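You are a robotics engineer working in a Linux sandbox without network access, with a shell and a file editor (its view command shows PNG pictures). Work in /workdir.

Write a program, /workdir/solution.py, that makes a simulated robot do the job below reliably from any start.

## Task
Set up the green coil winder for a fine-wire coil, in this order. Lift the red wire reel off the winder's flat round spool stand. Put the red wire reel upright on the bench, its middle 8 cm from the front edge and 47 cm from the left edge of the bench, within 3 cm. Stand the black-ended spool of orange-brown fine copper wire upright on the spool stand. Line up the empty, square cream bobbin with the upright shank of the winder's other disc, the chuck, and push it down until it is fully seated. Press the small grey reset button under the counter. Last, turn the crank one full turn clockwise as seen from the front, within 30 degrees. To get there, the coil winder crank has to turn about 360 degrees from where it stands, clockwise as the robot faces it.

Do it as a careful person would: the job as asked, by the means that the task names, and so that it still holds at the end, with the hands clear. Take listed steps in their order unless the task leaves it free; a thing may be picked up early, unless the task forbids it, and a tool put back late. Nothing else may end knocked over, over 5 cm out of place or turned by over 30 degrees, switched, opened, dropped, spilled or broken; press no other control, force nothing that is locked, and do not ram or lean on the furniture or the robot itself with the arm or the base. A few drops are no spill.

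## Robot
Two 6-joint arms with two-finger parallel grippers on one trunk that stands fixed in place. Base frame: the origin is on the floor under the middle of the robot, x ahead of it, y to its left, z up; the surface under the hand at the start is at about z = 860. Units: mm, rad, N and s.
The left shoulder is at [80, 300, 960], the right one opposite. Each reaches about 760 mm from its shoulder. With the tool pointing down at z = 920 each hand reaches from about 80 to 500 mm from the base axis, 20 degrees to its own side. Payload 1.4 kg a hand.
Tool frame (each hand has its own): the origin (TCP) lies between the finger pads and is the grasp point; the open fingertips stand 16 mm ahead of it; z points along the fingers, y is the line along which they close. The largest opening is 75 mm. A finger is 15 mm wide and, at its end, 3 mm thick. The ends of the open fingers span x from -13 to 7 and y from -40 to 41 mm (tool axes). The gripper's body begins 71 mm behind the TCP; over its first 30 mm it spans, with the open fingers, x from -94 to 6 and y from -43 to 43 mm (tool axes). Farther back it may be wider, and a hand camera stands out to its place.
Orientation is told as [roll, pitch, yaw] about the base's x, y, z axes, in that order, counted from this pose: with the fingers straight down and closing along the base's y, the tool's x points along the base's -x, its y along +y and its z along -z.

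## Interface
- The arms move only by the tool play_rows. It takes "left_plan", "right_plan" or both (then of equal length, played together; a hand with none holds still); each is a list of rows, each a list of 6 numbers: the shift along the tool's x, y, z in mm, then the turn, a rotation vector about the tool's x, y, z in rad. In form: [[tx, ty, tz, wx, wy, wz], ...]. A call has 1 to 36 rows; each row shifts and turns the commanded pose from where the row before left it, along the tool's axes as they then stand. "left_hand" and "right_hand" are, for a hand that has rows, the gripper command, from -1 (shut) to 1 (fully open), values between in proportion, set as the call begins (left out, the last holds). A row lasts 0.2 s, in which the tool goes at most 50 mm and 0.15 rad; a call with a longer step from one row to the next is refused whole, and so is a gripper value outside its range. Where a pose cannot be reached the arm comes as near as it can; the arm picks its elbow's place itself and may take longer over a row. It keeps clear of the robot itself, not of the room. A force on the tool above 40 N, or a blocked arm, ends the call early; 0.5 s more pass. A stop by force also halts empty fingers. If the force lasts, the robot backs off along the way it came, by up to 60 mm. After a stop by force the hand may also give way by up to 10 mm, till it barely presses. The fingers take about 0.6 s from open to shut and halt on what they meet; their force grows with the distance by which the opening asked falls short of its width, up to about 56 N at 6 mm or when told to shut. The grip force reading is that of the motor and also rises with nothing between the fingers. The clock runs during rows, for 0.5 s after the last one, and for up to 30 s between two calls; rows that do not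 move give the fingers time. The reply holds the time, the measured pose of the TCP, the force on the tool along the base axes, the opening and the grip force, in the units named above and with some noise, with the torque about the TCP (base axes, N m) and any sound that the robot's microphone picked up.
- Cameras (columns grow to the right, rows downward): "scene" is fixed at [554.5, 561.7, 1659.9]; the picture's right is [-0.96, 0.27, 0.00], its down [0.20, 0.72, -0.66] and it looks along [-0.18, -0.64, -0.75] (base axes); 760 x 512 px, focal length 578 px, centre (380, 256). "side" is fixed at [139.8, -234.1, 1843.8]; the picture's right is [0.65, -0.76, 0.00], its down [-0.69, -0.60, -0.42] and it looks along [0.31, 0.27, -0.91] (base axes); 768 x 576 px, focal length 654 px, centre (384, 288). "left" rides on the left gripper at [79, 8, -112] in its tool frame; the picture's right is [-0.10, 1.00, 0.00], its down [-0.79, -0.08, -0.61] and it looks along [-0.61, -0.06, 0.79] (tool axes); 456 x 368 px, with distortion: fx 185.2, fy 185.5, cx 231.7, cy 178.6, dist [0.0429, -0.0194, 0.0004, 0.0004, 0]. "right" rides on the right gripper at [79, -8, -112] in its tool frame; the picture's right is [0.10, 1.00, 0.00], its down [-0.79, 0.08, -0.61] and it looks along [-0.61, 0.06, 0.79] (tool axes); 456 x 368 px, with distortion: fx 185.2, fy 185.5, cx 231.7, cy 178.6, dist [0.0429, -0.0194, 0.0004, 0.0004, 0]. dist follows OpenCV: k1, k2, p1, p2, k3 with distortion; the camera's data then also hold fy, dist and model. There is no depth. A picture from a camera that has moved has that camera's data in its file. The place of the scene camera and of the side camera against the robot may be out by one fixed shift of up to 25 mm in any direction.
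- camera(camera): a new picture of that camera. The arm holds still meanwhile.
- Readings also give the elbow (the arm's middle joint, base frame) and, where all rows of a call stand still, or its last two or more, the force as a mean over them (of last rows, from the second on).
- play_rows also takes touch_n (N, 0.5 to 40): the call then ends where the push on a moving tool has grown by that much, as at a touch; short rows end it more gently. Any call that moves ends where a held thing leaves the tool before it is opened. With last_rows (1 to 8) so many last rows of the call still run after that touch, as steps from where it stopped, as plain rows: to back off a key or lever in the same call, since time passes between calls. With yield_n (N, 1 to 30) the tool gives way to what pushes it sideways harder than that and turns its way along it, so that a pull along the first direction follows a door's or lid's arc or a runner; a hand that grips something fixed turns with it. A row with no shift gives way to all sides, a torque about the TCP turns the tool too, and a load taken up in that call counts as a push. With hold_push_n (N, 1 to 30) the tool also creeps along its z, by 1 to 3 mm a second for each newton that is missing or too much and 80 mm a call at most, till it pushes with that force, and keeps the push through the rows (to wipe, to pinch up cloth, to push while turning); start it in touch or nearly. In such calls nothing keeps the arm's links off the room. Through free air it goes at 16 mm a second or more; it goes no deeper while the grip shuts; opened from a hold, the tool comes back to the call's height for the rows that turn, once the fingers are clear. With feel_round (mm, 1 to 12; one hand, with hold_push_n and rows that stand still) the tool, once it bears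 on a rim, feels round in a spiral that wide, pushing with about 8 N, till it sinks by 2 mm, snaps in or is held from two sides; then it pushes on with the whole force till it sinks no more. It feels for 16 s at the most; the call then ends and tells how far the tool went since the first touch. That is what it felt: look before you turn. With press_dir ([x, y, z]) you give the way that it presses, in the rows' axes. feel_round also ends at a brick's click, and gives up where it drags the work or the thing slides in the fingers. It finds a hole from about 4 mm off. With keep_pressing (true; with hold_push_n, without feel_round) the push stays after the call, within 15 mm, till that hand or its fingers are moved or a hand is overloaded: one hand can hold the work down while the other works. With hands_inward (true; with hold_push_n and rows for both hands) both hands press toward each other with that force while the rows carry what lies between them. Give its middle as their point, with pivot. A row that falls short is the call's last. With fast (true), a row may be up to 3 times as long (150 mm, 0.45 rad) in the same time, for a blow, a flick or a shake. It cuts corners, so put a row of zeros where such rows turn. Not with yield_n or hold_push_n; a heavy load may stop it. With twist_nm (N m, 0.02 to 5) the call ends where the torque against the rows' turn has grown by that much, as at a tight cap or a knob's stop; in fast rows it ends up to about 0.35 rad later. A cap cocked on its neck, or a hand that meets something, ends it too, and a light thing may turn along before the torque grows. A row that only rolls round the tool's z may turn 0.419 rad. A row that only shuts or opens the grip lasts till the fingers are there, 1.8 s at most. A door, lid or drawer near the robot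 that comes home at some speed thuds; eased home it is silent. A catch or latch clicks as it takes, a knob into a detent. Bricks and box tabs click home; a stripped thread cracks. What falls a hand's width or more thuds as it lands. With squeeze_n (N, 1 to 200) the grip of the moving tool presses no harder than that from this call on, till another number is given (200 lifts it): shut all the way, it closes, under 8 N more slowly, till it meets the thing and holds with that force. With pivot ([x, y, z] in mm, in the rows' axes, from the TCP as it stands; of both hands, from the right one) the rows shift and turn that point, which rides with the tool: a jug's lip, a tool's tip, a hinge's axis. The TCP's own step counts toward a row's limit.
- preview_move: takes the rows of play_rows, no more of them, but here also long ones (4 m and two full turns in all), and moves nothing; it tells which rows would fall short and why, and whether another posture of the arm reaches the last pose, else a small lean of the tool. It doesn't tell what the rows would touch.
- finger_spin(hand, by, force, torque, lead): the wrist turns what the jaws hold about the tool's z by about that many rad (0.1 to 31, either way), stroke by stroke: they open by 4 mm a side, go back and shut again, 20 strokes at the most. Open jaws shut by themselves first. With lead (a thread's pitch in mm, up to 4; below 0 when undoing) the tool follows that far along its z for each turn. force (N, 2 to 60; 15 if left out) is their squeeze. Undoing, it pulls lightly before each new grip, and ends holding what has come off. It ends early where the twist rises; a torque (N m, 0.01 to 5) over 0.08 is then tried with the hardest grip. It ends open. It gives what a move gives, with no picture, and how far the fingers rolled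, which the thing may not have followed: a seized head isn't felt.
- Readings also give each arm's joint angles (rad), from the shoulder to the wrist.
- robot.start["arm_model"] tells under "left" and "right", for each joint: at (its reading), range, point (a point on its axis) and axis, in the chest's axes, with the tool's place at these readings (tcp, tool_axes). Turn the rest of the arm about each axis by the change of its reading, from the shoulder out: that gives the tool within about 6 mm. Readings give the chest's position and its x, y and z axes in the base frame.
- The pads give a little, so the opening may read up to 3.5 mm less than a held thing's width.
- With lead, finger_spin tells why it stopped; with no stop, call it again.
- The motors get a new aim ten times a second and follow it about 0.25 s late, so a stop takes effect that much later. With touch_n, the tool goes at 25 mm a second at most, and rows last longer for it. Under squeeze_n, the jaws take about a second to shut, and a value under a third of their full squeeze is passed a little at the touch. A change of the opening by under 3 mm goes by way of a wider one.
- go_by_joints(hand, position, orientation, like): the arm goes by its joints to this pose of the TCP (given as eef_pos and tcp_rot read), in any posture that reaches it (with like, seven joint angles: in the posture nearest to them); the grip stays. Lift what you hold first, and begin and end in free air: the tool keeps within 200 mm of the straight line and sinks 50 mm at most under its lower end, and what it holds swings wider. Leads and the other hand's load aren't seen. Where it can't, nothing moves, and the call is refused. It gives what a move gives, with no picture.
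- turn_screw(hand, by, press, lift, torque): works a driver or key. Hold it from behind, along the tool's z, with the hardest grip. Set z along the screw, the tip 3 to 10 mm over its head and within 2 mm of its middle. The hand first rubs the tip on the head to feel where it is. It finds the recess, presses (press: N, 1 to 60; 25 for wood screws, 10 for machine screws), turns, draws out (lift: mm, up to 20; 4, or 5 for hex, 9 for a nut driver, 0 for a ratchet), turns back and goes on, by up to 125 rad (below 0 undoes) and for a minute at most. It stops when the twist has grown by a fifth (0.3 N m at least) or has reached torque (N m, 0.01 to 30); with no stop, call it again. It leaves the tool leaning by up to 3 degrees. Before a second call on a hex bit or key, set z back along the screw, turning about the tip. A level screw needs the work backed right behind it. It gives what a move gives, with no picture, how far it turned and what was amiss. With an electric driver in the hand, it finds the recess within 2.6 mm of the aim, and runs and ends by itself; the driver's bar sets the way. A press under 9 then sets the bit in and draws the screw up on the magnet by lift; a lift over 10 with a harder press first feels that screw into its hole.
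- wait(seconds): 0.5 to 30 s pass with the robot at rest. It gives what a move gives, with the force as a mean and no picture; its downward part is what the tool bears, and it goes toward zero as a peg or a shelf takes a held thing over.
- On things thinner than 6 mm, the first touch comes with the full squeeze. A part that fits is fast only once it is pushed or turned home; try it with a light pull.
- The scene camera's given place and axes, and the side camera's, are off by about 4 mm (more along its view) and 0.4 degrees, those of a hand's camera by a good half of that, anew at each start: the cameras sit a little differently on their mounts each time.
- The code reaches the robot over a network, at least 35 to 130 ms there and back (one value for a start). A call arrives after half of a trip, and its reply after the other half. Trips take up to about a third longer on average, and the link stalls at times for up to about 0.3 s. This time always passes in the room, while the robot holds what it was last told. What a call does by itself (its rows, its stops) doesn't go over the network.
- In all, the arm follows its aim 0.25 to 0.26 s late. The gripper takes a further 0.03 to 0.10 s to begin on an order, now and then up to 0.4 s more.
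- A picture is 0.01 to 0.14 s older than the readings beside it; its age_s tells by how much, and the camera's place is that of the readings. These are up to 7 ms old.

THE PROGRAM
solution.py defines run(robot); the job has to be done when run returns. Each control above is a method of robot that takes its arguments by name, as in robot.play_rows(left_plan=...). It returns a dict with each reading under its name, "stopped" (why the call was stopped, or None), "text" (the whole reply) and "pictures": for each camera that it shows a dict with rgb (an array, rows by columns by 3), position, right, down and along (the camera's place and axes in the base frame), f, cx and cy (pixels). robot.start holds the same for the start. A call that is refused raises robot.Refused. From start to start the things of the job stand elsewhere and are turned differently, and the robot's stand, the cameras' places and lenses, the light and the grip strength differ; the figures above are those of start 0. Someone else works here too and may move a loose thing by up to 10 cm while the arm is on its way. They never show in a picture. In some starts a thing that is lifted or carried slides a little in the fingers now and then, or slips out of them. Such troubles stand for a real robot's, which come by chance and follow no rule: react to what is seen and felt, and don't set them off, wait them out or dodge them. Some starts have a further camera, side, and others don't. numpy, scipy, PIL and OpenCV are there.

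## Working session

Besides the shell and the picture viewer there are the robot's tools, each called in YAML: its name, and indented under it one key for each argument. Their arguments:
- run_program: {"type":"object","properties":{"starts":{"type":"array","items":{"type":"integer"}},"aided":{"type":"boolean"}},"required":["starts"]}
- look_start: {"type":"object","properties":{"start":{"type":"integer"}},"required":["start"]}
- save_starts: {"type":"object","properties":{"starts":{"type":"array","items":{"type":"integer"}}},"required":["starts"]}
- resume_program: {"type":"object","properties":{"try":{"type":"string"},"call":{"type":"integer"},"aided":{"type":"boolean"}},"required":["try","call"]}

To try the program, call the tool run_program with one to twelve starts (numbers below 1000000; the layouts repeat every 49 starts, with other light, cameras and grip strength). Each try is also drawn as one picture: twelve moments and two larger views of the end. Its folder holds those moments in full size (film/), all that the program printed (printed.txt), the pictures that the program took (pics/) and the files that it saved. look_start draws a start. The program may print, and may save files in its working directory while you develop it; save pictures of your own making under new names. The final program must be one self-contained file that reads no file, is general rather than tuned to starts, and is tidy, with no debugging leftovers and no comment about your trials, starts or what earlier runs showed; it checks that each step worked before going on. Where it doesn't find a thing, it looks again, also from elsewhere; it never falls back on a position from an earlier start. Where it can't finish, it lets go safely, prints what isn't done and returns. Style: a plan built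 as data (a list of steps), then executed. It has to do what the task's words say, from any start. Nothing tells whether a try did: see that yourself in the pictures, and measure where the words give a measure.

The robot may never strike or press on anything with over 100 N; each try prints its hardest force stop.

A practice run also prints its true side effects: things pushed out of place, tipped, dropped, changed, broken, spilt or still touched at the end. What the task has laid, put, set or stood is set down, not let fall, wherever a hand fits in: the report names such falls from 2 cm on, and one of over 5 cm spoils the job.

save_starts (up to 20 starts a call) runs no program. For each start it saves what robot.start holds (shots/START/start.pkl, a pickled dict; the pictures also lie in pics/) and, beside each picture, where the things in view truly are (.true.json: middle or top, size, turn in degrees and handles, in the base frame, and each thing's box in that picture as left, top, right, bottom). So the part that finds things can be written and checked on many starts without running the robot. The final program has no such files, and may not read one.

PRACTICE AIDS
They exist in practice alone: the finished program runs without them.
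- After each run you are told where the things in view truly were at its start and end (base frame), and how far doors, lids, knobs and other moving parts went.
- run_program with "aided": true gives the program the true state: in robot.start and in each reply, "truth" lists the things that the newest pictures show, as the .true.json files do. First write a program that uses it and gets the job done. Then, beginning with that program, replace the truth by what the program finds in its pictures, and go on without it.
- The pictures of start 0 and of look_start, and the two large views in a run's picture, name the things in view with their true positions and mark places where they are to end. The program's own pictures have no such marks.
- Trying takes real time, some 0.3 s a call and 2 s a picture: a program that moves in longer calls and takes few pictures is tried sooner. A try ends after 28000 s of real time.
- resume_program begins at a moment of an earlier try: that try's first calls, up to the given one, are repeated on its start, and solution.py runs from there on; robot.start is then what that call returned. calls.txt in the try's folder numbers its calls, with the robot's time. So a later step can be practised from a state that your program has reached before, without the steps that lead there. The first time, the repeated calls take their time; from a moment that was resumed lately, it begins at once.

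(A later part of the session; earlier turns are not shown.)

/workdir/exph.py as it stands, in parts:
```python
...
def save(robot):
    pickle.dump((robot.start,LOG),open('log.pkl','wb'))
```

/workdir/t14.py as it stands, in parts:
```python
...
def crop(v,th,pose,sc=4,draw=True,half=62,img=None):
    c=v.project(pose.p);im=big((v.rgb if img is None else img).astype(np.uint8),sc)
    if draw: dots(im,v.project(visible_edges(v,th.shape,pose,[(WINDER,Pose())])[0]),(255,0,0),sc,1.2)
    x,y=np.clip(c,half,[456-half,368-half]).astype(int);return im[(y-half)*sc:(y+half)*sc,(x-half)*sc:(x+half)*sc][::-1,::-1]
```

run_program:
  starts: [205,206,207,208,209,210,211,212,213,214,215,216]
  aided: false

```text
start 205: the program ran to its end; ended at 280 s after 138 calls; force stops 0; side effects: none; picture: runs/033_start205/film.png
truly, at the start (base frame, mm): insulated wire reel middle [608.0, -40.0, 1001.0], turned -127.0 degrees; fine copper wire spool middle [443.0, 75.0, 885.0], turned -41.0 degrees; winder spool stand top [610.0, -55.0, 984.0], turned -90.0 degrees; coil bobbin middle [503.0, 185.0, 882.0], turned 88.0 degrees; winder chuck top [590.0, 80.0, 987.0], turned -90.0 degrees; coil winder reset button middle [507.0, 85.0, 898.0], slid to -0.0 (shut 0.0, open 3.0); coil winder crank middle [475.0, -40.0, 899.0], turned to -0.0 degrees (shut 0.0, open 360.0); new field coil middle [455.0, -370.0, 876.0], turned -90.0 degrees; varnish brush middle [555.0, -480.0, 867.0], turned -170.0 degrees; coil winder spindle middle [590.0, 80.0, 986.0], turned to 0.0 degrees (shut 0.0, open 360.0); varnish tin middle [615.0, -370.0, 890.0], turned -90.0 degrees; winding bench left drawer middle [584.0, -200.0, 743.0], slid to 0.0 (shut 0.0, open 386.0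)
truly, at the end (base frame, mm): insulated wire reel middle [459.0, -169.0, 877.0], turned -130.0 degrees; fine copper wire spool middle [610.0, -56.0, 1009.0], turned -49.0 degrees; winder spool stand top [610.0, -55.0, 984.0], turned -90.0 degrees; coil bobbin middle [591.0, 79.0, 1009.0], turned -172.0 degrees; winder chuck top [590.0, 80.0, 987.0], turned -80.0 degrees; coil winder reset button middle [507.0, 85.0, 898.0], slid to -0.0 (shut 0.0, open 3.0); coil winder crank middle [475.0, -39.0, 899.0], turned to 361.2 degrees (shut 0.0, open 360.0); new field coil middle [455.0, -370.0, 876.0], turned -90.0 degrees; varnish brush middle [555.0, -480.0, 867.0], turned -170.0 degrees; varnish tin middle [615.0, -370.0, 890.0], turned -90.0 degrees; coil winder spindle middle [590.0, 80.0, 986.0], turned to 2889.6 degrees (shut 0.0, open 360.0)
truly, parts that move: coil winder reset button slides from 0 (shut) to 3 (open) mm: -0 at the start, -0 to 3 on the way, -0 at the end; coil winder crank turns from 0 (shut) to 360 (open) degrees: -0 at the start, -0 to 361.2 on the way, 361.2 at the end; coil winder spindle turns from 0 (shut) to 360 (open) degrees: 0 at the start, -0.3 to 2889.6 on the way, 2889.6 at the end; winding bench left drawer slides from 0 (shut) to 386 (open) mm: 0 at the start, 0 to 0 on the way, 0 at the end
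The winder is set up.

start 206: the program ran to its end; ended at 267 s after 135 calls; force stops 0; side effects: none; picture: runs/033_start206/film.png
truly, at the start (base frame, mm): insulated wire reel middle [544.0, 31.0, 1000.0], turned -34.0 degrees; fine copper wire spool middle [424.0, 219.0, 885.0], turned 151.0 degrees; winder spool stand top [610.0, 45.0, 984.0], turned -90.0 degrees; coil bobbin middle [544.0, 358.0, 882.0], turned 37.0 degrees; winder chuck top [590.0, 180.0, 987.0], turned -90.0 degrees; coil winder reset button middle [507.0, 185.0, 898.0], slid to -0.0 (shut 0.0, open 3.0); coil winder crank middle [475.0, 60.0, 899.0], turned to -0.0 degrees (shut 0.0, open 360.0); new field coil middle [443.0, -270.0, 876.0], turned -90.0 degrees; varnish brush middle [543.0, -380.0, 867.0], turned -170.0 degrees; varnish tin middle [603.0, -270.0, 890.0], turned -90.0 degrees; coil winder spindle middle [590.0, 180.0, 986.0], turned to 0.0 degrees (shut 0.0, open 360.0); winding bench left drawer middle [584.0, -100.0, 743.0], slid to 0.0 (shut 0.0, open 386.0)
truly, at the end (base frame, mm): insulated wire reel middle [459.0, -69.0, 877.0], turned -49.0 degrees; fine copper wire spool middle [611.0, 45.0, 1009.0], turned 143.0 degrees; winder spool stand top [610.0, 45.0, 984.0], turned -90.0 degrees; coil bobbin middle [591.0, 179.0, 1009.0], turned 2.0 degrees; winder chuck top [590.0, 180.0, 987.0], turned -88.0 degrees; coil winder reset button middle [507.0, 185.0, 898.0], slid to -0.0 (shut 0.0, open 3.0); coil winder crank middle [475.0, 60.0, 899.0], turned to 360.2 degrees (shut 0.0, open 360.0); new field coil middle [443.0, -270.0, 876.0], turned -90.0 degrees; varnish brush middle [543.0, -380.0, 867.0], turned -170.0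 degrees; coil winder spindle middle [590.0, 180.0, 986.0], turned to 2881.8 degrees (shut 0.0, open 360.0); varnish tin middle [603.0, -270.0, 890.0], turned -90.0 degrees
truly, parts that move: coil winder reset button slides from 0 (shut) to 3 (open) mm: -0 at the start, -0 to 2.8 on the way, -0 at the end; coil winder crank turns from 0 (shut) to 360 (open) degrees: -0 at the start, -0.2 to 360.2 on the way, 360.2 at the end; coil winder spindle turns from 0 (shut) to 360 (open) degrees: 0 at the start, -1.4 to 2881.8 on the way, 2881.8 at the end; winding bench left drawer slides from 0 (shut) to 386 (open) mm: 0 at the start, 0 to 0 on the way, 0 at the end
The winder is set up.

start 207: the program ran to its end; ended at 299 s after 150 calls; force stops 0; side effects: none; picture: runs/033_start207/film.png
truly, at the start (base frame, mm): insulated wire reel middle [592.0, -156.0, 1001.0], turned -7.0 degrees; fine copper wire spool middle [453.0, 2.0, 885.0], turned 101.0 degrees; winder spool stand top [610.0, -155.0, 984.0], turned -90.0 degrees; coil bobbin middle [529.0, 166.0, 882.0], turned -50.0 degrees; winder chuck top [590.0, -20.0, 987.0], turned -90.0 degrees; coil winder reset button middle [507.0, -15.0, 898.0], slid to -0.0 (shut 0.0, open 3.0); coil winder crank middle [475.0, -140.0, 899.0], turned to -0.0 degrees (shut 0.0, open 360.0); new field coil middle [454.0, -470.0, 876.0], turned -90.0 degrees; winding bench left drawer middle [584.0, -300.0, 743.0], slid to 0.0 (shut 0.0, open 386.0); varnish tin middle [614.0, -470.0, 890.0], turned -90.0 degrees; varnish brush middle [554.0, -580.0, 867.0], turned -170.0 degrees; coil winder spindle middle [590.0, -20.0, 986.0], turned to 0.0 degrees (shut 0.0, open 360.0)
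truly, at the end (base frame, mm): insulated wire reel middle [459.0, -269.0, 877.0], turned -7.0 degrees; fine copper wire spool middle [609.0, -155.0, 1009.0], turned 93.0 degrees; winder spool stand top [610.0, -155.0, 984.0], turned -90.0 degrees; coil bobbin middle [589.0, -20.0, 1009.0], turned -95.0 degrees; winder chuck top [590.0, -20.0, 987.0], turned -91.0 degrees; coil winder reset button middle [507.0, -15.0, 898.0], slid to -0.0 (shut 0.0, open 3.0); coil winder crank middle [475.0, -140.0, 899.0], turned to 359.9 degrees (shut 0.0, open 360.0); new field coil middle [454.0, -470.0, 876.0], turned -90.0 degrees; varnish tin middle [614.0, -470.0, 890.0], turned -90.0 degrees; varnish brush middle [554.0, -580.0, 867.0], turned -170.0 degrees; winding bench left drawer middle [584.0, -300.0, 743.0], slid to 0.0 (shut 0.0, open 386.0); coil winder spindle middle [590.0, -20.0, 986.0], turned to 2879.2 degrees (shut 0.0, open 360.0)
truly, parts that move: coil winder reset button slides from 0 (shut) to 3 (open) mm: -0 at the start, -0 to 3 on the way, -0 at the end; coil winder crank turns from 0 (shut) to 360 (open) degrees: -0 at the start, -0 to 359.9 on the way, 359.9 at the end; winding bench left drawer slides from 0 (shut) to 386 (open) mm: 0 at the start, 0 to 0 on the way, 0 at the end; coil winder spindle turns from 0 (shut) to 360 (open) degrees: 0 at the start, 0 to 2879.2 on the way, 2879.2 at the end
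The winder is set up.

start 208: the program ran to its end; ended at 285 s after 145 calls; force stops 0; side effects: none; picture: runs/033_start208/film.png
truly, at the start (base frame, mm): insulated wire reel middle [610.0, -124.0, 1001.0], turned -158.0 degrees; fine copper wire spool middle [448.0, 92.0, 885.0], turned 103.0 degrees; winder spool stand top [610.0, -105.0, 984.0], turned -90.0 degrees; coil bobbin middle [549.0, 182.0, 882.0], turned -174.0 degrees; winder chuck top [590.0, 30.0, 987.0], turned -90.0 degrees; coil winder reset button middle [507.0, 35.0, 898.0], slid to -0.0 (shut 0.0, open 3.0); coil winder crank middle [475.0, -90.0, 899.0], turned to -0.0 degrees (shut 0.0, open 360.0); new field coil middle [490.0, -369.0, 876.0], turned -90.0 degrees; winding bench left drawer middle [584.0, -250.0, 743.0], slid to 0.0 (shut 0.0, open 386.0); varnish brush middle [590.0, -479.0, 867.0], turned -170.0 degrees; varnish tin middle [650.0, -369.0, 890.0], turned -90.0 degrees; coil winder spindle middle [590.0, 30.0, 986.0], turned to 0.0 degrees (shut 0.0, open 360.0)
truly, at the end (base frame, mm): insulated wire reel middle [462.0, -215.0, 877.0], turned -157.0 degrees; fine copper wire spool middle [608.0, -106.0, 1009.0], turned 96.0 degrees; winder spool stand top [610.0, -105.0, 984.0], turned -90.0 degrees; coil bobbin middle [592.0, 30.0, 1009.0], turned -139.0 degrees; winder chuck top [590.0, 30.0, 987.0], turned -48.0 degrees; coil winder reset button middle [507.0, 35.0, 898.0], slid to -0.0 (shut 0.0, open 3.0); coil winder crank middle [475.0, -87.0, 900.0], turned to 365.3 degrees (shut 0.0, open 360.0); new field coil middle [490.0, -369.0, 876.0], turned -90.0 degrees; varnish brush middle [590.0, -479.0, 867.0], turned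 -170.0 degrees; varnish tin middle [650.0, -369.0, 890.0], turned -90.0 degrees; winding bench left drawer middle [584.0, -250.0, 743.0], slid to 0.0 (shut 0.0, open 386.0); coil winder spindle middle [590.0, 30.0, 986.0], turned to 2922.1 degrees (shut 0.0, open 360.0)
truly, parts that move: coil winder reset button slides from 0 (shut) to 3 (open) mm: -0 at the start, -0 to 3 on the way, -0 at the end; coil winder crank turns from 0 (shut) to 360 (open) degrees: -0 at the start, -0.3 to 365.3 on the way, 365.3 at the end; winding bench left drawer slides from 0 (shut) to 386 (open) mm: 0 at the start, 0 to 0 on the way, 0 at the end; coil winder spindle turns from 0 (shut) to 360 (open) degrees: 0 at the start, -2.1 to 2922.1 on the way, 2922.1 at the end
The winder is set up.

start 209: the program ran to its end; ended at 296 s after 142 calls; force stops 0; side effects: none; picture: runs/033_start209/film.png
truly, at the start (base frame, mm): insulated wire reel middle [599.0, -50.0, 1001.0], turned 135.0 degrees; fine copper wire spool middle [410.0, 131.0, 885.0], turned -23.0 degrees; winder spool stand top [610.0, -55.0, 984.0], turned -90.0 degrees; coil bobbin middle [725.0, 269.0, 882.0], turned 172.0 degrees; winder chuck top [590.0, 80.0, 987.0], turned -90.0 degrees; coil winder reset button middle [507.0, 85.0, 898.0], slid to -0.0 (shut 0.0, open 3.0); coil winder crank middle [475.0, -40.0, 899.0], turned to -0.0 degrees (shut 0.0, open 360.0); new field coil middle [535.0, -370.0, 876.0], turned -90.0 degrees; winding bench left drawer middle [584.0, -200.0, 743.0], slid to 0.0 (shut 0.0, open 386.0); varnish brush middle [635.0, -480.0, 867.0], turned -170.0 degrees; varnish tin middle [695.0, -370.0, 890.0], turned -90.0 degrees; coil winder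 spindle middle [590.0, 80.0, 986.0], turned to 0.0 degrees (shut 0.0, open 360.0)
truly, at the end (base frame, mm): insulated wire reel middle [455.0, -168.0, 877.0], turned 142.0 degrees; fine copper wire spool middle [610.0, -55.0, 1009.0], turned -30.0 degrees; winder spool stand top [610.0, -55.0, 984.0], turned -90.0 degrees; coil bobbin middle [592.0, 80.0, 1009.0], turned -160.0 degrees; winder chuck top [590.0, 80.0, 987.0], turned -71.0 degrees; coil winder reset button middle [507.0, 85.0, 898.0], slid to -0.0 (shut 0.0, open 3.0); coil winder crank middle [475.0, -39.0, 899.0], turned to 362.3 degrees (shut 0.0, open 360.0); new field coil middle [535.0, -370.0, 876.0], turned -90.0 degrees; coil winder spindle middle [590.0, 80.0, 986.0], turned to 2898.7 degrees (shut 0.0, open 360.0); varnish brush middle [635.0, -480.0, 867.0], turned -170.0 degrees
truly, parts that move: coil winder reset button slides from 0 (shut) to 3 (open) mm: -0 at the start, -0 to 3 on the way, -0 at the end; coil winder crank turns from 0 (shut) to 360 (open) degrees: -0 at the start, -0.6 to 362.3 on the way, 362.3 at the end; winding bench left drawer slides from 0 (shut) to 386 (open) mm: 0 at the start, 0 to 0 on the way, 0 at the end; coil winder spindle turns from 0 (shut) to 360 (open) degrees: 0 at the start, -4.9 to 2898.7 on the way, 2898.7 at the end
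The winder is set up.

start 210: the program ran to its end; ended at 276 s after 139 calls; force stops 0; side effects: none; picture: runs/033_start210/film.png
truly, at the start (base frame, mm): insulated wire reel middle [569.0, -58.0, 1001.0], turned -10.0 degrees; fine copper wire spool middle [456.0, 260.0, 885.0], turned 14.0 degrees; winder spool stand top [610.0, -55.0, 984.0], turned -90.0 degrees; coil bobbin middle [422.0, 167.0, 882.0], turned -20.0 degrees; winder chuck top [590.0, 80.0, 987.0], turned -90.0 degrees; coil winder reset button middle [507.0, 85.0, 898.0], slid to -0.0 (shut 0.0, open 3.0); coil winder crank middle [475.0, -40.0, 899.0], turned to -0.0 degrees (shut 0.0, open 360.0); new field coil middle [446.0, -370.0, 876.0], turned -90.0 degrees; varnish brush middle [546.0, -480.0, 867.0], turned -170.0 degrees; varnish tin middle [606.0, -370.0, 890.0], turned -90.0 degrees; winding bench left drawer middle [584.0, -200.0, 743.0], slid to 0.0 (shut 0.0, open 386.0); coil winder spindle middle [590.0, 80.0, 986.0], turned to 0.0 degrees (shut 0.0, open 360.0)
truly, at the end (base frame, mm): insulated wire reel middle [456.0, -171.0, 877.0], turned -40.0 degrees; fine copper wire spool middle [609.0, -57.0, 1009.0], turned -23.0 degrees; winder spool stand top [610.0, -55.0, 984.0], turned -90.0 degrees; coil bobbin middle [592.0, 80.0, 1009.0], turned 17.0 degrees; winder chuck top [590.0, 80.0, 987.0], turned -72.0 degrees; coil winder reset button middle [507.0, 85.0, 898.0], slid to -0.0 (shut 0.0, open 3.0); coil winder crank middle [475.0, -39.0, 899.0], turned to 362.2 degrees (shut 0.0, open 360.0); new field coil middle [446.0, -370.0, 876.0], turned -90.0 degrees; varnish brush middle [546.0, -480.0, 867.0], turned -170.0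 degrees; varnish tin middle [606.0, -370.0, 890.0], turned -90.0 degrees; coil winder spindle middle [590.0, 80.0, 986.0], turned to 2897.9 degrees (shut 0.0, open 360.0); winding bench left drawer middle [584.0, -200.0, 743.0], slid to 0.0 (shut 0.0, open 386.0)
truly, parts that move: coil winder reset button slides from 0 (shut) to 3 (open) mm: -0 at the start, -0 to 3 on the way, -0 at the end; coil winder crank turns from 0 (shut) to 360 (open) degrees: -0 at the start, -0.1 to 362.2 on the way, 362.2 at the end; winding bench left drawer slides from 0 (shut) to 386 (open) mm: 0 at the start, 0 to 0 on the way, 0 at the end; coil winder spindle turns from 0 (shut) to 360 (open) degrees: 0 at the start, -1 to 2897.9 on the way, 2897.9 at the end
The winder is set up.

start 211: the program ran to its end; ended at 394 s after 187 calls; force stops 0; side effects: none; picture: runs/033_start211/film.png
truly, at the start (base frame, mm): insulated wire reel middle [598.0, -164.0, 1001.0], turned 113.0 degrees; fine copper wire spool middle [459.0, 92.0, 885.0], turned -166.0 degrees; winder spool stand top [610.0, -155.0, 984.0], turned -90.0 degrees; coil bobbin middle [698.0, 151.0, 882.0], turned 160.0 degrees; winder chuck top [590.0, -20.0, 987.0], turned -90.0 degrees; coil winder reset button middle [507.0, -15.0, 898.0], slid to -0.0 (shut 0.0, open 3.0); coil winder crank middle [475.0, -140.0, 899.0], turned to -0.0 degrees (shut 0.0, open 360.0); new field coil middle [528.0, -470.0, 876.0], turned -90.0 degrees; winding bench left drawer middle [584.0, -300.0, 743.0], slid to 0.0 (shut 0.0, open 386.0); varnish tin middle [688.0, -470.0, 890.0], turned -90.0 degrees; coil winder spindle middle [590.0, -20.0, 986.0], turned to 0.0 degrees (shut 0.0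, open 360.0); varnish brush middle [628.0, -580.0, 867.0], turned -170.0 degrees
truly, at the end (base frame, mm): insulated wire reel middle [463.0, -270.0, 877.0], turned 112.0 degrees; fine copper wire spool middle [608.0, -156.0, 1009.0], turned 176.0 degrees; winder spool stand top [610.0, -155.0, 984.0], turned -90.0 degrees; coil bobbin middle [592.0, -21.0, 1009.0], turned -164.0 degrees; winder chuck top [590.0, -20.0, 987.0], turned -74.0 degrees; coil winder reset button middle [507.0, -15.0, 898.0], slid to -0.0 (shut 0.0, open 3.0); coil winder crank middle [475.0, -139.0, 899.0], turned to 362.0 degrees (shut 0.0, open 360.0); new field coil middle [528.0, -470.0, 876.0], turned -90.0 degrees; blue component cabinet motors six volt drawer middle [157.0, 753.0, 1096.0], slid to -0.0 (shut 0.0, open 125.0); blue component cabinet valves drawer middle [157.0, 753.0, 1021.0], slid to -0.0 (shut 0.0, open 125.0)
truly, parts that move: coil winder reset button slides from 0 (shut) to 3 (open) mm: -0 at the start, -0 to 3 on the way, -0 at the end; coil winder crank turns from 0 (shut) to 360 (open) degrees: -0 at the start, -0.1 to 362 on the way, 362 at the end; winding bench left drawer slides from 0 (shut) to 386 (open) mm: 0 at the start, 0 to 0 on the way, 0 at the end; coil winder spindle turns from 0 (shut) to 360 (open) degrees: 0 at the start, -1 to 2895.9 on the way, 2895.9 at the end; blue component cabinet motors six volt drawer slides from 0 (shut) to 125 (open) mm: -0 at the start, -0 to -0 on the way, -0 at the end; blue component cabinet valves drawer slides from 0 (shut) to 125 (open) mm: -0 at the start, -0 to -0 on the way, -0 at the end; blue component cabinet tuners drawer slides from 0 (shut) to 125 (open) mm: 0 at the start, 0 to 0 on the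 way, 0 at the end
Trouble: the fine wire spool slid in the fingers.
Trouble: the right arm was stopped: stopped in row 7 (right hand): the held thing left the tool; the commanded pose is now the measured one.
The winder is set up.

start 212: the program ran to its end; ended at 354 s after 163 calls; force stops 0; side effects: none; picture: runs/033_start212/film.png
truly, at the start (base frame, mm): insulated wire reel middle [630.0, -59.0, 1001.0], turned 120.0 degrees; fine copper wire spool middle [434.0, 168.0, 885.0], turned 168.0 degrees; winder spool stand top [610.0, -55.0, 984.0], turned -90.0 degrees; coil bobbin middle [641.0, 232.0, 882.0], turned -130.0 degrees; winder chuck top [590.0, 80.0, 987.0], turned -90.0 degrees; coil winder reset button middle [507.0, 85.0, 898.0], slid to -0.0 (shut 0.0, open 3.0); coil winder crank middle [475.0, -40.0, 899.0], turned to -0.0 degrees (shut 0.0, open 360.0); new field coil middle [461.0, -370.0, 876.0], turned -90.0 degrees; varnish tin middle [621.0, -370.0, 890.0], turned -90.0 degrees; varnish brush middle [561.0, -480.0, 867.0], turned -170.0 degrees; winding bench left drawer middle [584.0, -200.0, 743.0], slid to 0.0 (shut 0.0, open 386.0); coil winder spindle middle [590.0, 80.0, 986.0], turned to 0.0 degrees (shut 0.0, open 360.0)
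truly, at the end (base frame, mm): insulated wire reel middle [461.0, -170.0, 877.0], turned 89.0 degrees; fine copper wire spool middle [607.0, -57.0, 1009.0], turned 161.0 degrees; winder spool stand top [610.0, -55.0, 984.0], turned -90.0 degrees; coil bobbin middle [592.0, 81.0, 1009.0], turned -26.0 degrees; winder chuck top [590.0, 80.0, 987.0], turned -27.0 degrees; coil winder reset button middle [507.0, 85.0, 898.0], slid to -0.0 (shut 0.0, open 3.0); coil winder crank middle [475.0, -35.0, 900.0], turned to 367.9 degrees (shut 0.0, open 360.0); new field coil middle [461.0, -370.0, 876.0], turned -90.0 degrees; varnish brush middle [561.0, -480.0, 867.0], turned -170.0 degrees; varnish tin middle [621.0, -370.0, 890.0], turned -90.0 degrees; coil winder spindle middle [590.0, 80.0, 986.0], turned to 2942.8 degrees (shut 0.0, open 360.0); winding bench left drawer middle [584.0, -200.0, 743.0], slid to 0.0 (shut 0.0, open 386.0)
truly, parts that move: coil winder reset button slides from 0 (shut) to 3 (open) mm: -0 at the start, -0 to 3 on the way, -0 at the end; coil winder crank turns from 0 (shut) to 360 (open) degrees: -0 at the start, -0.1 to 367.9 on the way, 367.9 at the end; winding bench left drawer slides from 0 (shut) to 386 (open) mm: 0 at the start, 0 to 0 on the way, 0 at the end; coil winder spindle turns from 0 (shut) to 360 (open) degrees: 0 at the start, -0.9 to 2942.8 on the way, 2942.8 at the end
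The winder is set up.

start 213: the program ran to its end; ended at 281 s after 138 calls; force stops 0; side effects: none; picture: runs/033_start213/film.png
truly, at the start (base frame, mm): insulated wire reel middle [611.0, -36.0, 1001.0], turned 97.0 degrees; fine copper wire spool middle [427.0, 181.0, 885.0], turned 37.0 degrees; winder spool stand top [610.0, -55.0, 984.0], turned -90.0 degrees; coil bobbin middle [588.0, 219.0, 882.0], turned -61.0 degrees; winder chuck top [590.0, 80.0, 987.0], turned -90.0 degrees; coil winder reset button middle [507.0, 85.0, 898.0], slid to -0.0 (shut 0.0, open 3.0); coil winder crank middle [475.0, -40.0, 899.0], turned to -0.0 degrees (shut 0.0, open 360.0); new field coil middle [490.0, -331.0, 876.0], turned -90.0 degrees; varnish brush middle [590.0, -441.0, 867.0], turned -170.0 degrees; varnish tin middle [650.0, -331.0, 890.0], turned -90.0 degrees; winding bench left drawer middle [584.0, -200.0, 743.0], slid to 0.0 (shut 0.0, open 386.0); coil winder spindle middle [590.0, 80.0, 986.0], turned to 0.0 degrees (shut 0.0, open 360.0)
truly, at the end (base frame, mm): insulated wire reel middle [460.0, -170.0, 877.0], turned 88.0 degrees; fine copper wire spool middle [610.0, -56.0, 1009.0], turned 29.0 degrees; winder spool stand top [610.0, -55.0, 984.0], turned -90.0 degrees; coil bobbin middle [592.0, 79.0, 1009.0], turned 22.0 degrees; winder chuck top [590.0, 80.0, 987.0], turned -69.0 degrees; coil winder reset button middle [507.0, 85.0, 898.0], slid to -0.0 (shut 0.0, open 3.0); coil winder crank middle [475.0, -38.0, 899.0], turned to 362.6 degrees (shut 0.0, open 360.0); new field coil middle [490.0, -331.0, 876.0], turned -90.0 degrees; varnish brush middle [590.0, -441.0, 867.0], turned -170.0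 degrees; coil winder spindle middle [590.0, 80.0, 986.0], turned to 2900.7 degrees (shut 0.0, open 360.0); varnish tin middle [650.0, -331.0, 890.0], turned -90.0 degrees
truly, parts that move: coil winder reset button slides from 0 (shut) to 3 (open) mm: -0 at the start, -0 to 3 on the way, -0 at the end; coil winder crank turns from 0 (shut) to 360 (open) degrees: -0 at the start, -0.1 to 362.6 on the way, 362.6 at the end; winding bench left drawer slides from 0 (shut) to 386 (open) mm: 0 at the start, 0 to 0 on the way, 0 at the end; coil winder spindle turns from 0 (shut) to 360 (open) degrees: 0 at the start, -0.5 to 2900.7 on the way, 2900.7 at the end
The winder is set up.

start 214: the program ran to its end; ended at 342 s after 175 calls; force stops 0; side effects: none; picture: runs/033_start214/film.png
truly, at the start (base frame, mm): insulated wire reel middle [591.0, -156.0, 1001.0], turned 174.0 degrees; fine copper wire spool middle [452.0, 66.0, 885.0], turned 146.0 degrees; winder spool stand top [610.0, -155.0, 984.0], turned -90.0 degrees; coil bobbin middle [680.0, 178.0, 882.0], turned -3.0 degrees; winder chuck top [590.0, -20.0, 987.0], turned -90.0 degrees; coil winder reset button middle [507.0, -15.0, 898.0], slid to -0.0 (shut 0.0, open 3.0); coil winder crank middle [475.0, -140.0, 899.0], turned to -0.0 degrees (shut 0.0, open 360.0); new field coil middle [457.0, -470.0, 876.0], turned -90.0 degrees; winding bench left drawer middle [584.0, -300.0, 743.0], slid to 0.0 (shut 0.0, open 386.0); varnish tin middle [617.0, -470.0, 890.0], turned -90.0 degrees; varnish brush middle [557.0, -580.0, 867.0], turned -170.0 degrees; coil winder spindle middle [590.0, -20.0, 986.0], turned to 0.0 degrees (shut 0.0, open 360.0)
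truly, at the end (base frame, mm): insulated wire reel middle [456.0, -268.0, 877.0], turned 173.0 degrees; fine copper wire spool middle [607.0, -157.0, 1009.0], turned 131.0 degrees; winder spool stand top [610.0, -155.0, 984.0], turned -90.0 degrees; coil bobbin middle [592.0, -20.0, 1009.0], turned 43.0 degrees; winder chuck top [590.0, -20.0, 987.0], turned -46.0 degrees; coil winder reset button middle [507.0, -15.0, 898.0], slid to -0.0 (shut 0.0, open 3.0); coil winder crank middle [475.0, -137.0, 900.0], turned to 365.5 degrees (shut 0.0, open 360.0); new field coil middle [457.0, -470.0, 876.0], turned -90.0 degrees; varnish tin middle [617.0, -470.0, 890.0], turned -90.0 degrees; varnish brush middle [557.0, -580.0, 867.0], turned -170.0 degrees; winding bench left drawer middle [584.0, -300.0, 743.0], slid to 0.0 (shut 0.0, open 386.0); coil winder spindle middle [590.0, -20.0, 986.0], turned to 2923.7 degrees (shut 0.0, open 360.0)
truly, parts that move: coil winder reset button slides from 0 (shut) to 3 (open) mm: -0 at the start, -0 to 3 on the way, -0 at the end; coil winder crank turns from 0 (shut) to 360 (open) degrees: -0 at the start, -0.2 to 365.5 on the way, 365.5 at the end; winding bench left drawer slides from 0 (shut) to 386 (open) mm: 0 at the start, 0 to 0 on the way, 0 at the end; coil winder spindle turns from 0 (shut) to 360 (open) degrees: 0 at the start, -2 to 2923.7 on the way, 2923.7 at the end
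The winder is set up.

start 215: the program ran to its end; ended at 309 s after 148 calls; force stops 0; side effects: none; picture: runs/033_start215/film.png
truly, at the start (base frame, mm): insulated wire reel middle [524.0, -106.0, 1001.0], turned -28.0 degrees; fine copper wire spool middle [375.0, 177.0, 885.0], turned -23.0 degrees; winder spool stand top [560.0, -105.0, 984.0], turned -90.0 degrees; coil bobbin middle [607.0, 224.0, 882.0], turned -61.0 degrees; winder chuck top [540.0, 30.0, 987.0], turned -90.0 degrees; coil winder reset button middle [457.0, 35.0, 898.0], slid to -0.0 (shut 0.0, open 3.0); coil winder crank middle [425.0, -90.0, 899.0], turned to -0.0 degrees (shut 0.0, open 360.0); new field coil middle [440.0, -374.0, 876.0], turned -90.0 degrees; winding bench left drawer middle [534.0, -250.0, 743.0], slid to 0.0 (shut 0.0, open 386.0); varnish brush middle [540.0, -484.0, 867.0], turned -170.0 degrees; varnish tin middle [600.0, -374.0, 890.0], turned -90.0 degrees; coil winder spindle middle [540.0, 30.0, 986.0], turned to 0.0 degrees (shut 0.0, open 360.0)
truly, at the end (base frame, mm): insulated wire reel middle [401.0, -215.0, 877.0], turned -14.0 degrees; fine copper wire spool middle [558.0, -105.0, 1009.0], turned -45.0 degrees; winder spool stand top [560.0, -105.0, 984.0], turned -90.0 degrees; coil bobbin middle [541.0, 31.0, 1009.0], turned -46.0 degrees; winder chuck top [540.0, 30.0, 987.0], turned -48.0 degrees; coil winder reset button middle [457.0, 35.0, 898.0], slid to -0.0 (shut 0.0, open 3.0); coil winder crank middle [425.0, -87.0, 900.0], turned to 365.3 degrees (shut 0.0, open 360.0); new field coil middle [440.0, -374.0, 876.0], turned -90.0 degrees; varnish brush middle [540.0, -484.0, 867.0], turned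 -170.0 degrees; varnish tin middle [600.0, -374.0, 890.0], turned -90.0 degrees; coil winder spindle middle [540.0, 30.0, 986.0], turned to 2922.4 degrees (shut 0.0, open 360.0); winding bench left drawer middle [534.0, -250.0, 743.0], slid to 0.0 (shut 0.0, open 386.0)
truly, parts that move: coil winder reset button slides from 0 (shut) to 3 (open) mm: -0 at the start, -0 to 3 on the way, -0 at the end; coil winder crank turns from 0 (shut) to 360 (open) degrees: -0 at the start, -0 to 365.3 on the way, 365.3 at the end; winding bench left drawer slides from 0 (shut) to 386 (open) mm: 0 at the start, 0 to 0 on the way, 0 at the end; coil winder spindle turns from 0 (shut) to 360 (open) degrees: 0 at the start, -0.2 to 2922.4 on the way, 2922.4 at the end
The winder is set up.

start 216: the program ran to its end; ended at 349 s after 167 calls; force stops 0; side effects: none; picture: runs/033_start216/film.png
truly, at the start (base frame, mm): insulated wire reel middle [594.0, -48.0, 1001.0], turned 130.0 degrees; fine copper wire spool middle [420.0, 251.0, 885.0], turned -11.0 degrees; winder spool stand top [610.0, -55.0, 984.0], turned -90.0 degrees; coil bobbin middle [652.0, 261.0, 882.0], turned -143.0 degrees; winder chuck top [590.0, 80.0, 987.0], turned -90.0 degrees; coil winder reset button middle [507.0, 85.0, 898.0], slid to -0.0 (shut 0.0, open 3.0); coil winder crank middle [475.0, -40.0, 899.0], turned to -0.0 degrees (shut 0.0, open 360.0); new field coil middle [524.0, -370.0, 876.0], turned -90.0 degrees; winding bench left drawer middle [584.0, -200.0, 743.0], slid to 0.0 (shut 0.0, open 386.0); varnish brush middle [624.0, -480.0, 867.0], turned -170.0 degrees; varnish tin middle [684.0, -370.0, 890.0], turned -90.0 degrees; coil winder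 spindle middle [590.0, 80.0, 986.0], turned to 0.0 degrees (shut 0.0, open 360.0)
truly, at the end (base frame, mm): insulated wire reel middle [460.0, -171.0, 877.0], turned -140.0 degrees; fine copper wire spool middle [609.0, -54.0, 1009.0], turned -41.0 degrees; winder spool stand top [610.0, -55.0, 984.0], turned -90.0 degrees; coil bobbin middle [591.0, 81.0, 1009.0], turned -73.0 degrees; winder chuck top [590.0, 80.0, 987.0], turned -71.0 degrees; coil winder reset button middle [507.0, 85.0, 898.0], slid to -0.0 (shut 0.0, open 3.0); coil winder crank middle [475.0, -39.0, 899.0], turned to 362.3 degrees (shut 0.0, open 360.0); new field coil middle [524.0, -370.0, 876.0], turned -90.0 degrees; coil winder spindle middle [590.0, 80.0, 986.0], turned to 2898.5 degrees (shut 0.0, open 360.0); varnish brush middle [624.0, -480.0, 867.0], turned -170.0 degrees; varnish tin middle [684.0, -370.0, 890.0], turned -90.0 degrees
truly, parts that move: coil winder reset button slides from 0 (shut) to 3 (open) mm: -0 at the start, -0 to 3 on the way, -0 at the end; coil winder crank turns from 0 (shut) to 360 (open) degrees: -0 at the start, -0 to 362.3 on the way, 362.3 at the end; winding bench left drawer slides from 0 (shut) to 386 (open) mm: 0 at the start, 0 to 0 on the way, 0 at the end; coil winder spindle turns from 0 (shut) to 360 (open) degrees: 0 at the start, -0.1 to 2898.6 on the way, 2898.5 at the end
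The winder is set up.
```

```bash
cd /workdir && cp solution.py final_033.py; ls runs/033_start211/film | tail -4; python - <<'E'
from PIL import Image,ImageDraw
import glob
W=Image.new('RGB',(4*390,3*330))
for k,s in enumerate(range(205,217)):
    im=Image.open(f'/workdir/runs/033_start{s}/film.png').convert('RGB');w,h=im.size
    f=sorted(glob.glob(f'/workdir/runs/033_start{s}/film/*'))
    im=Image.open([x for x in f if 'end' not in x][-1]).convert('RGB');w,h=im.size
    c=im.crop((int(w*.12),int(h*.1),int(w*.78),int(h*.93))).resize((390,330));ImageDraw.Draw(c).text((4,4),str(s),fill='yellow');W.paste(c,(k%4*390,k//4*330))
W.save('/workdir/v/end33.png')
E
```

```text
08_229s.png
09_290s.png
10_350s.png
11_394s.png
```

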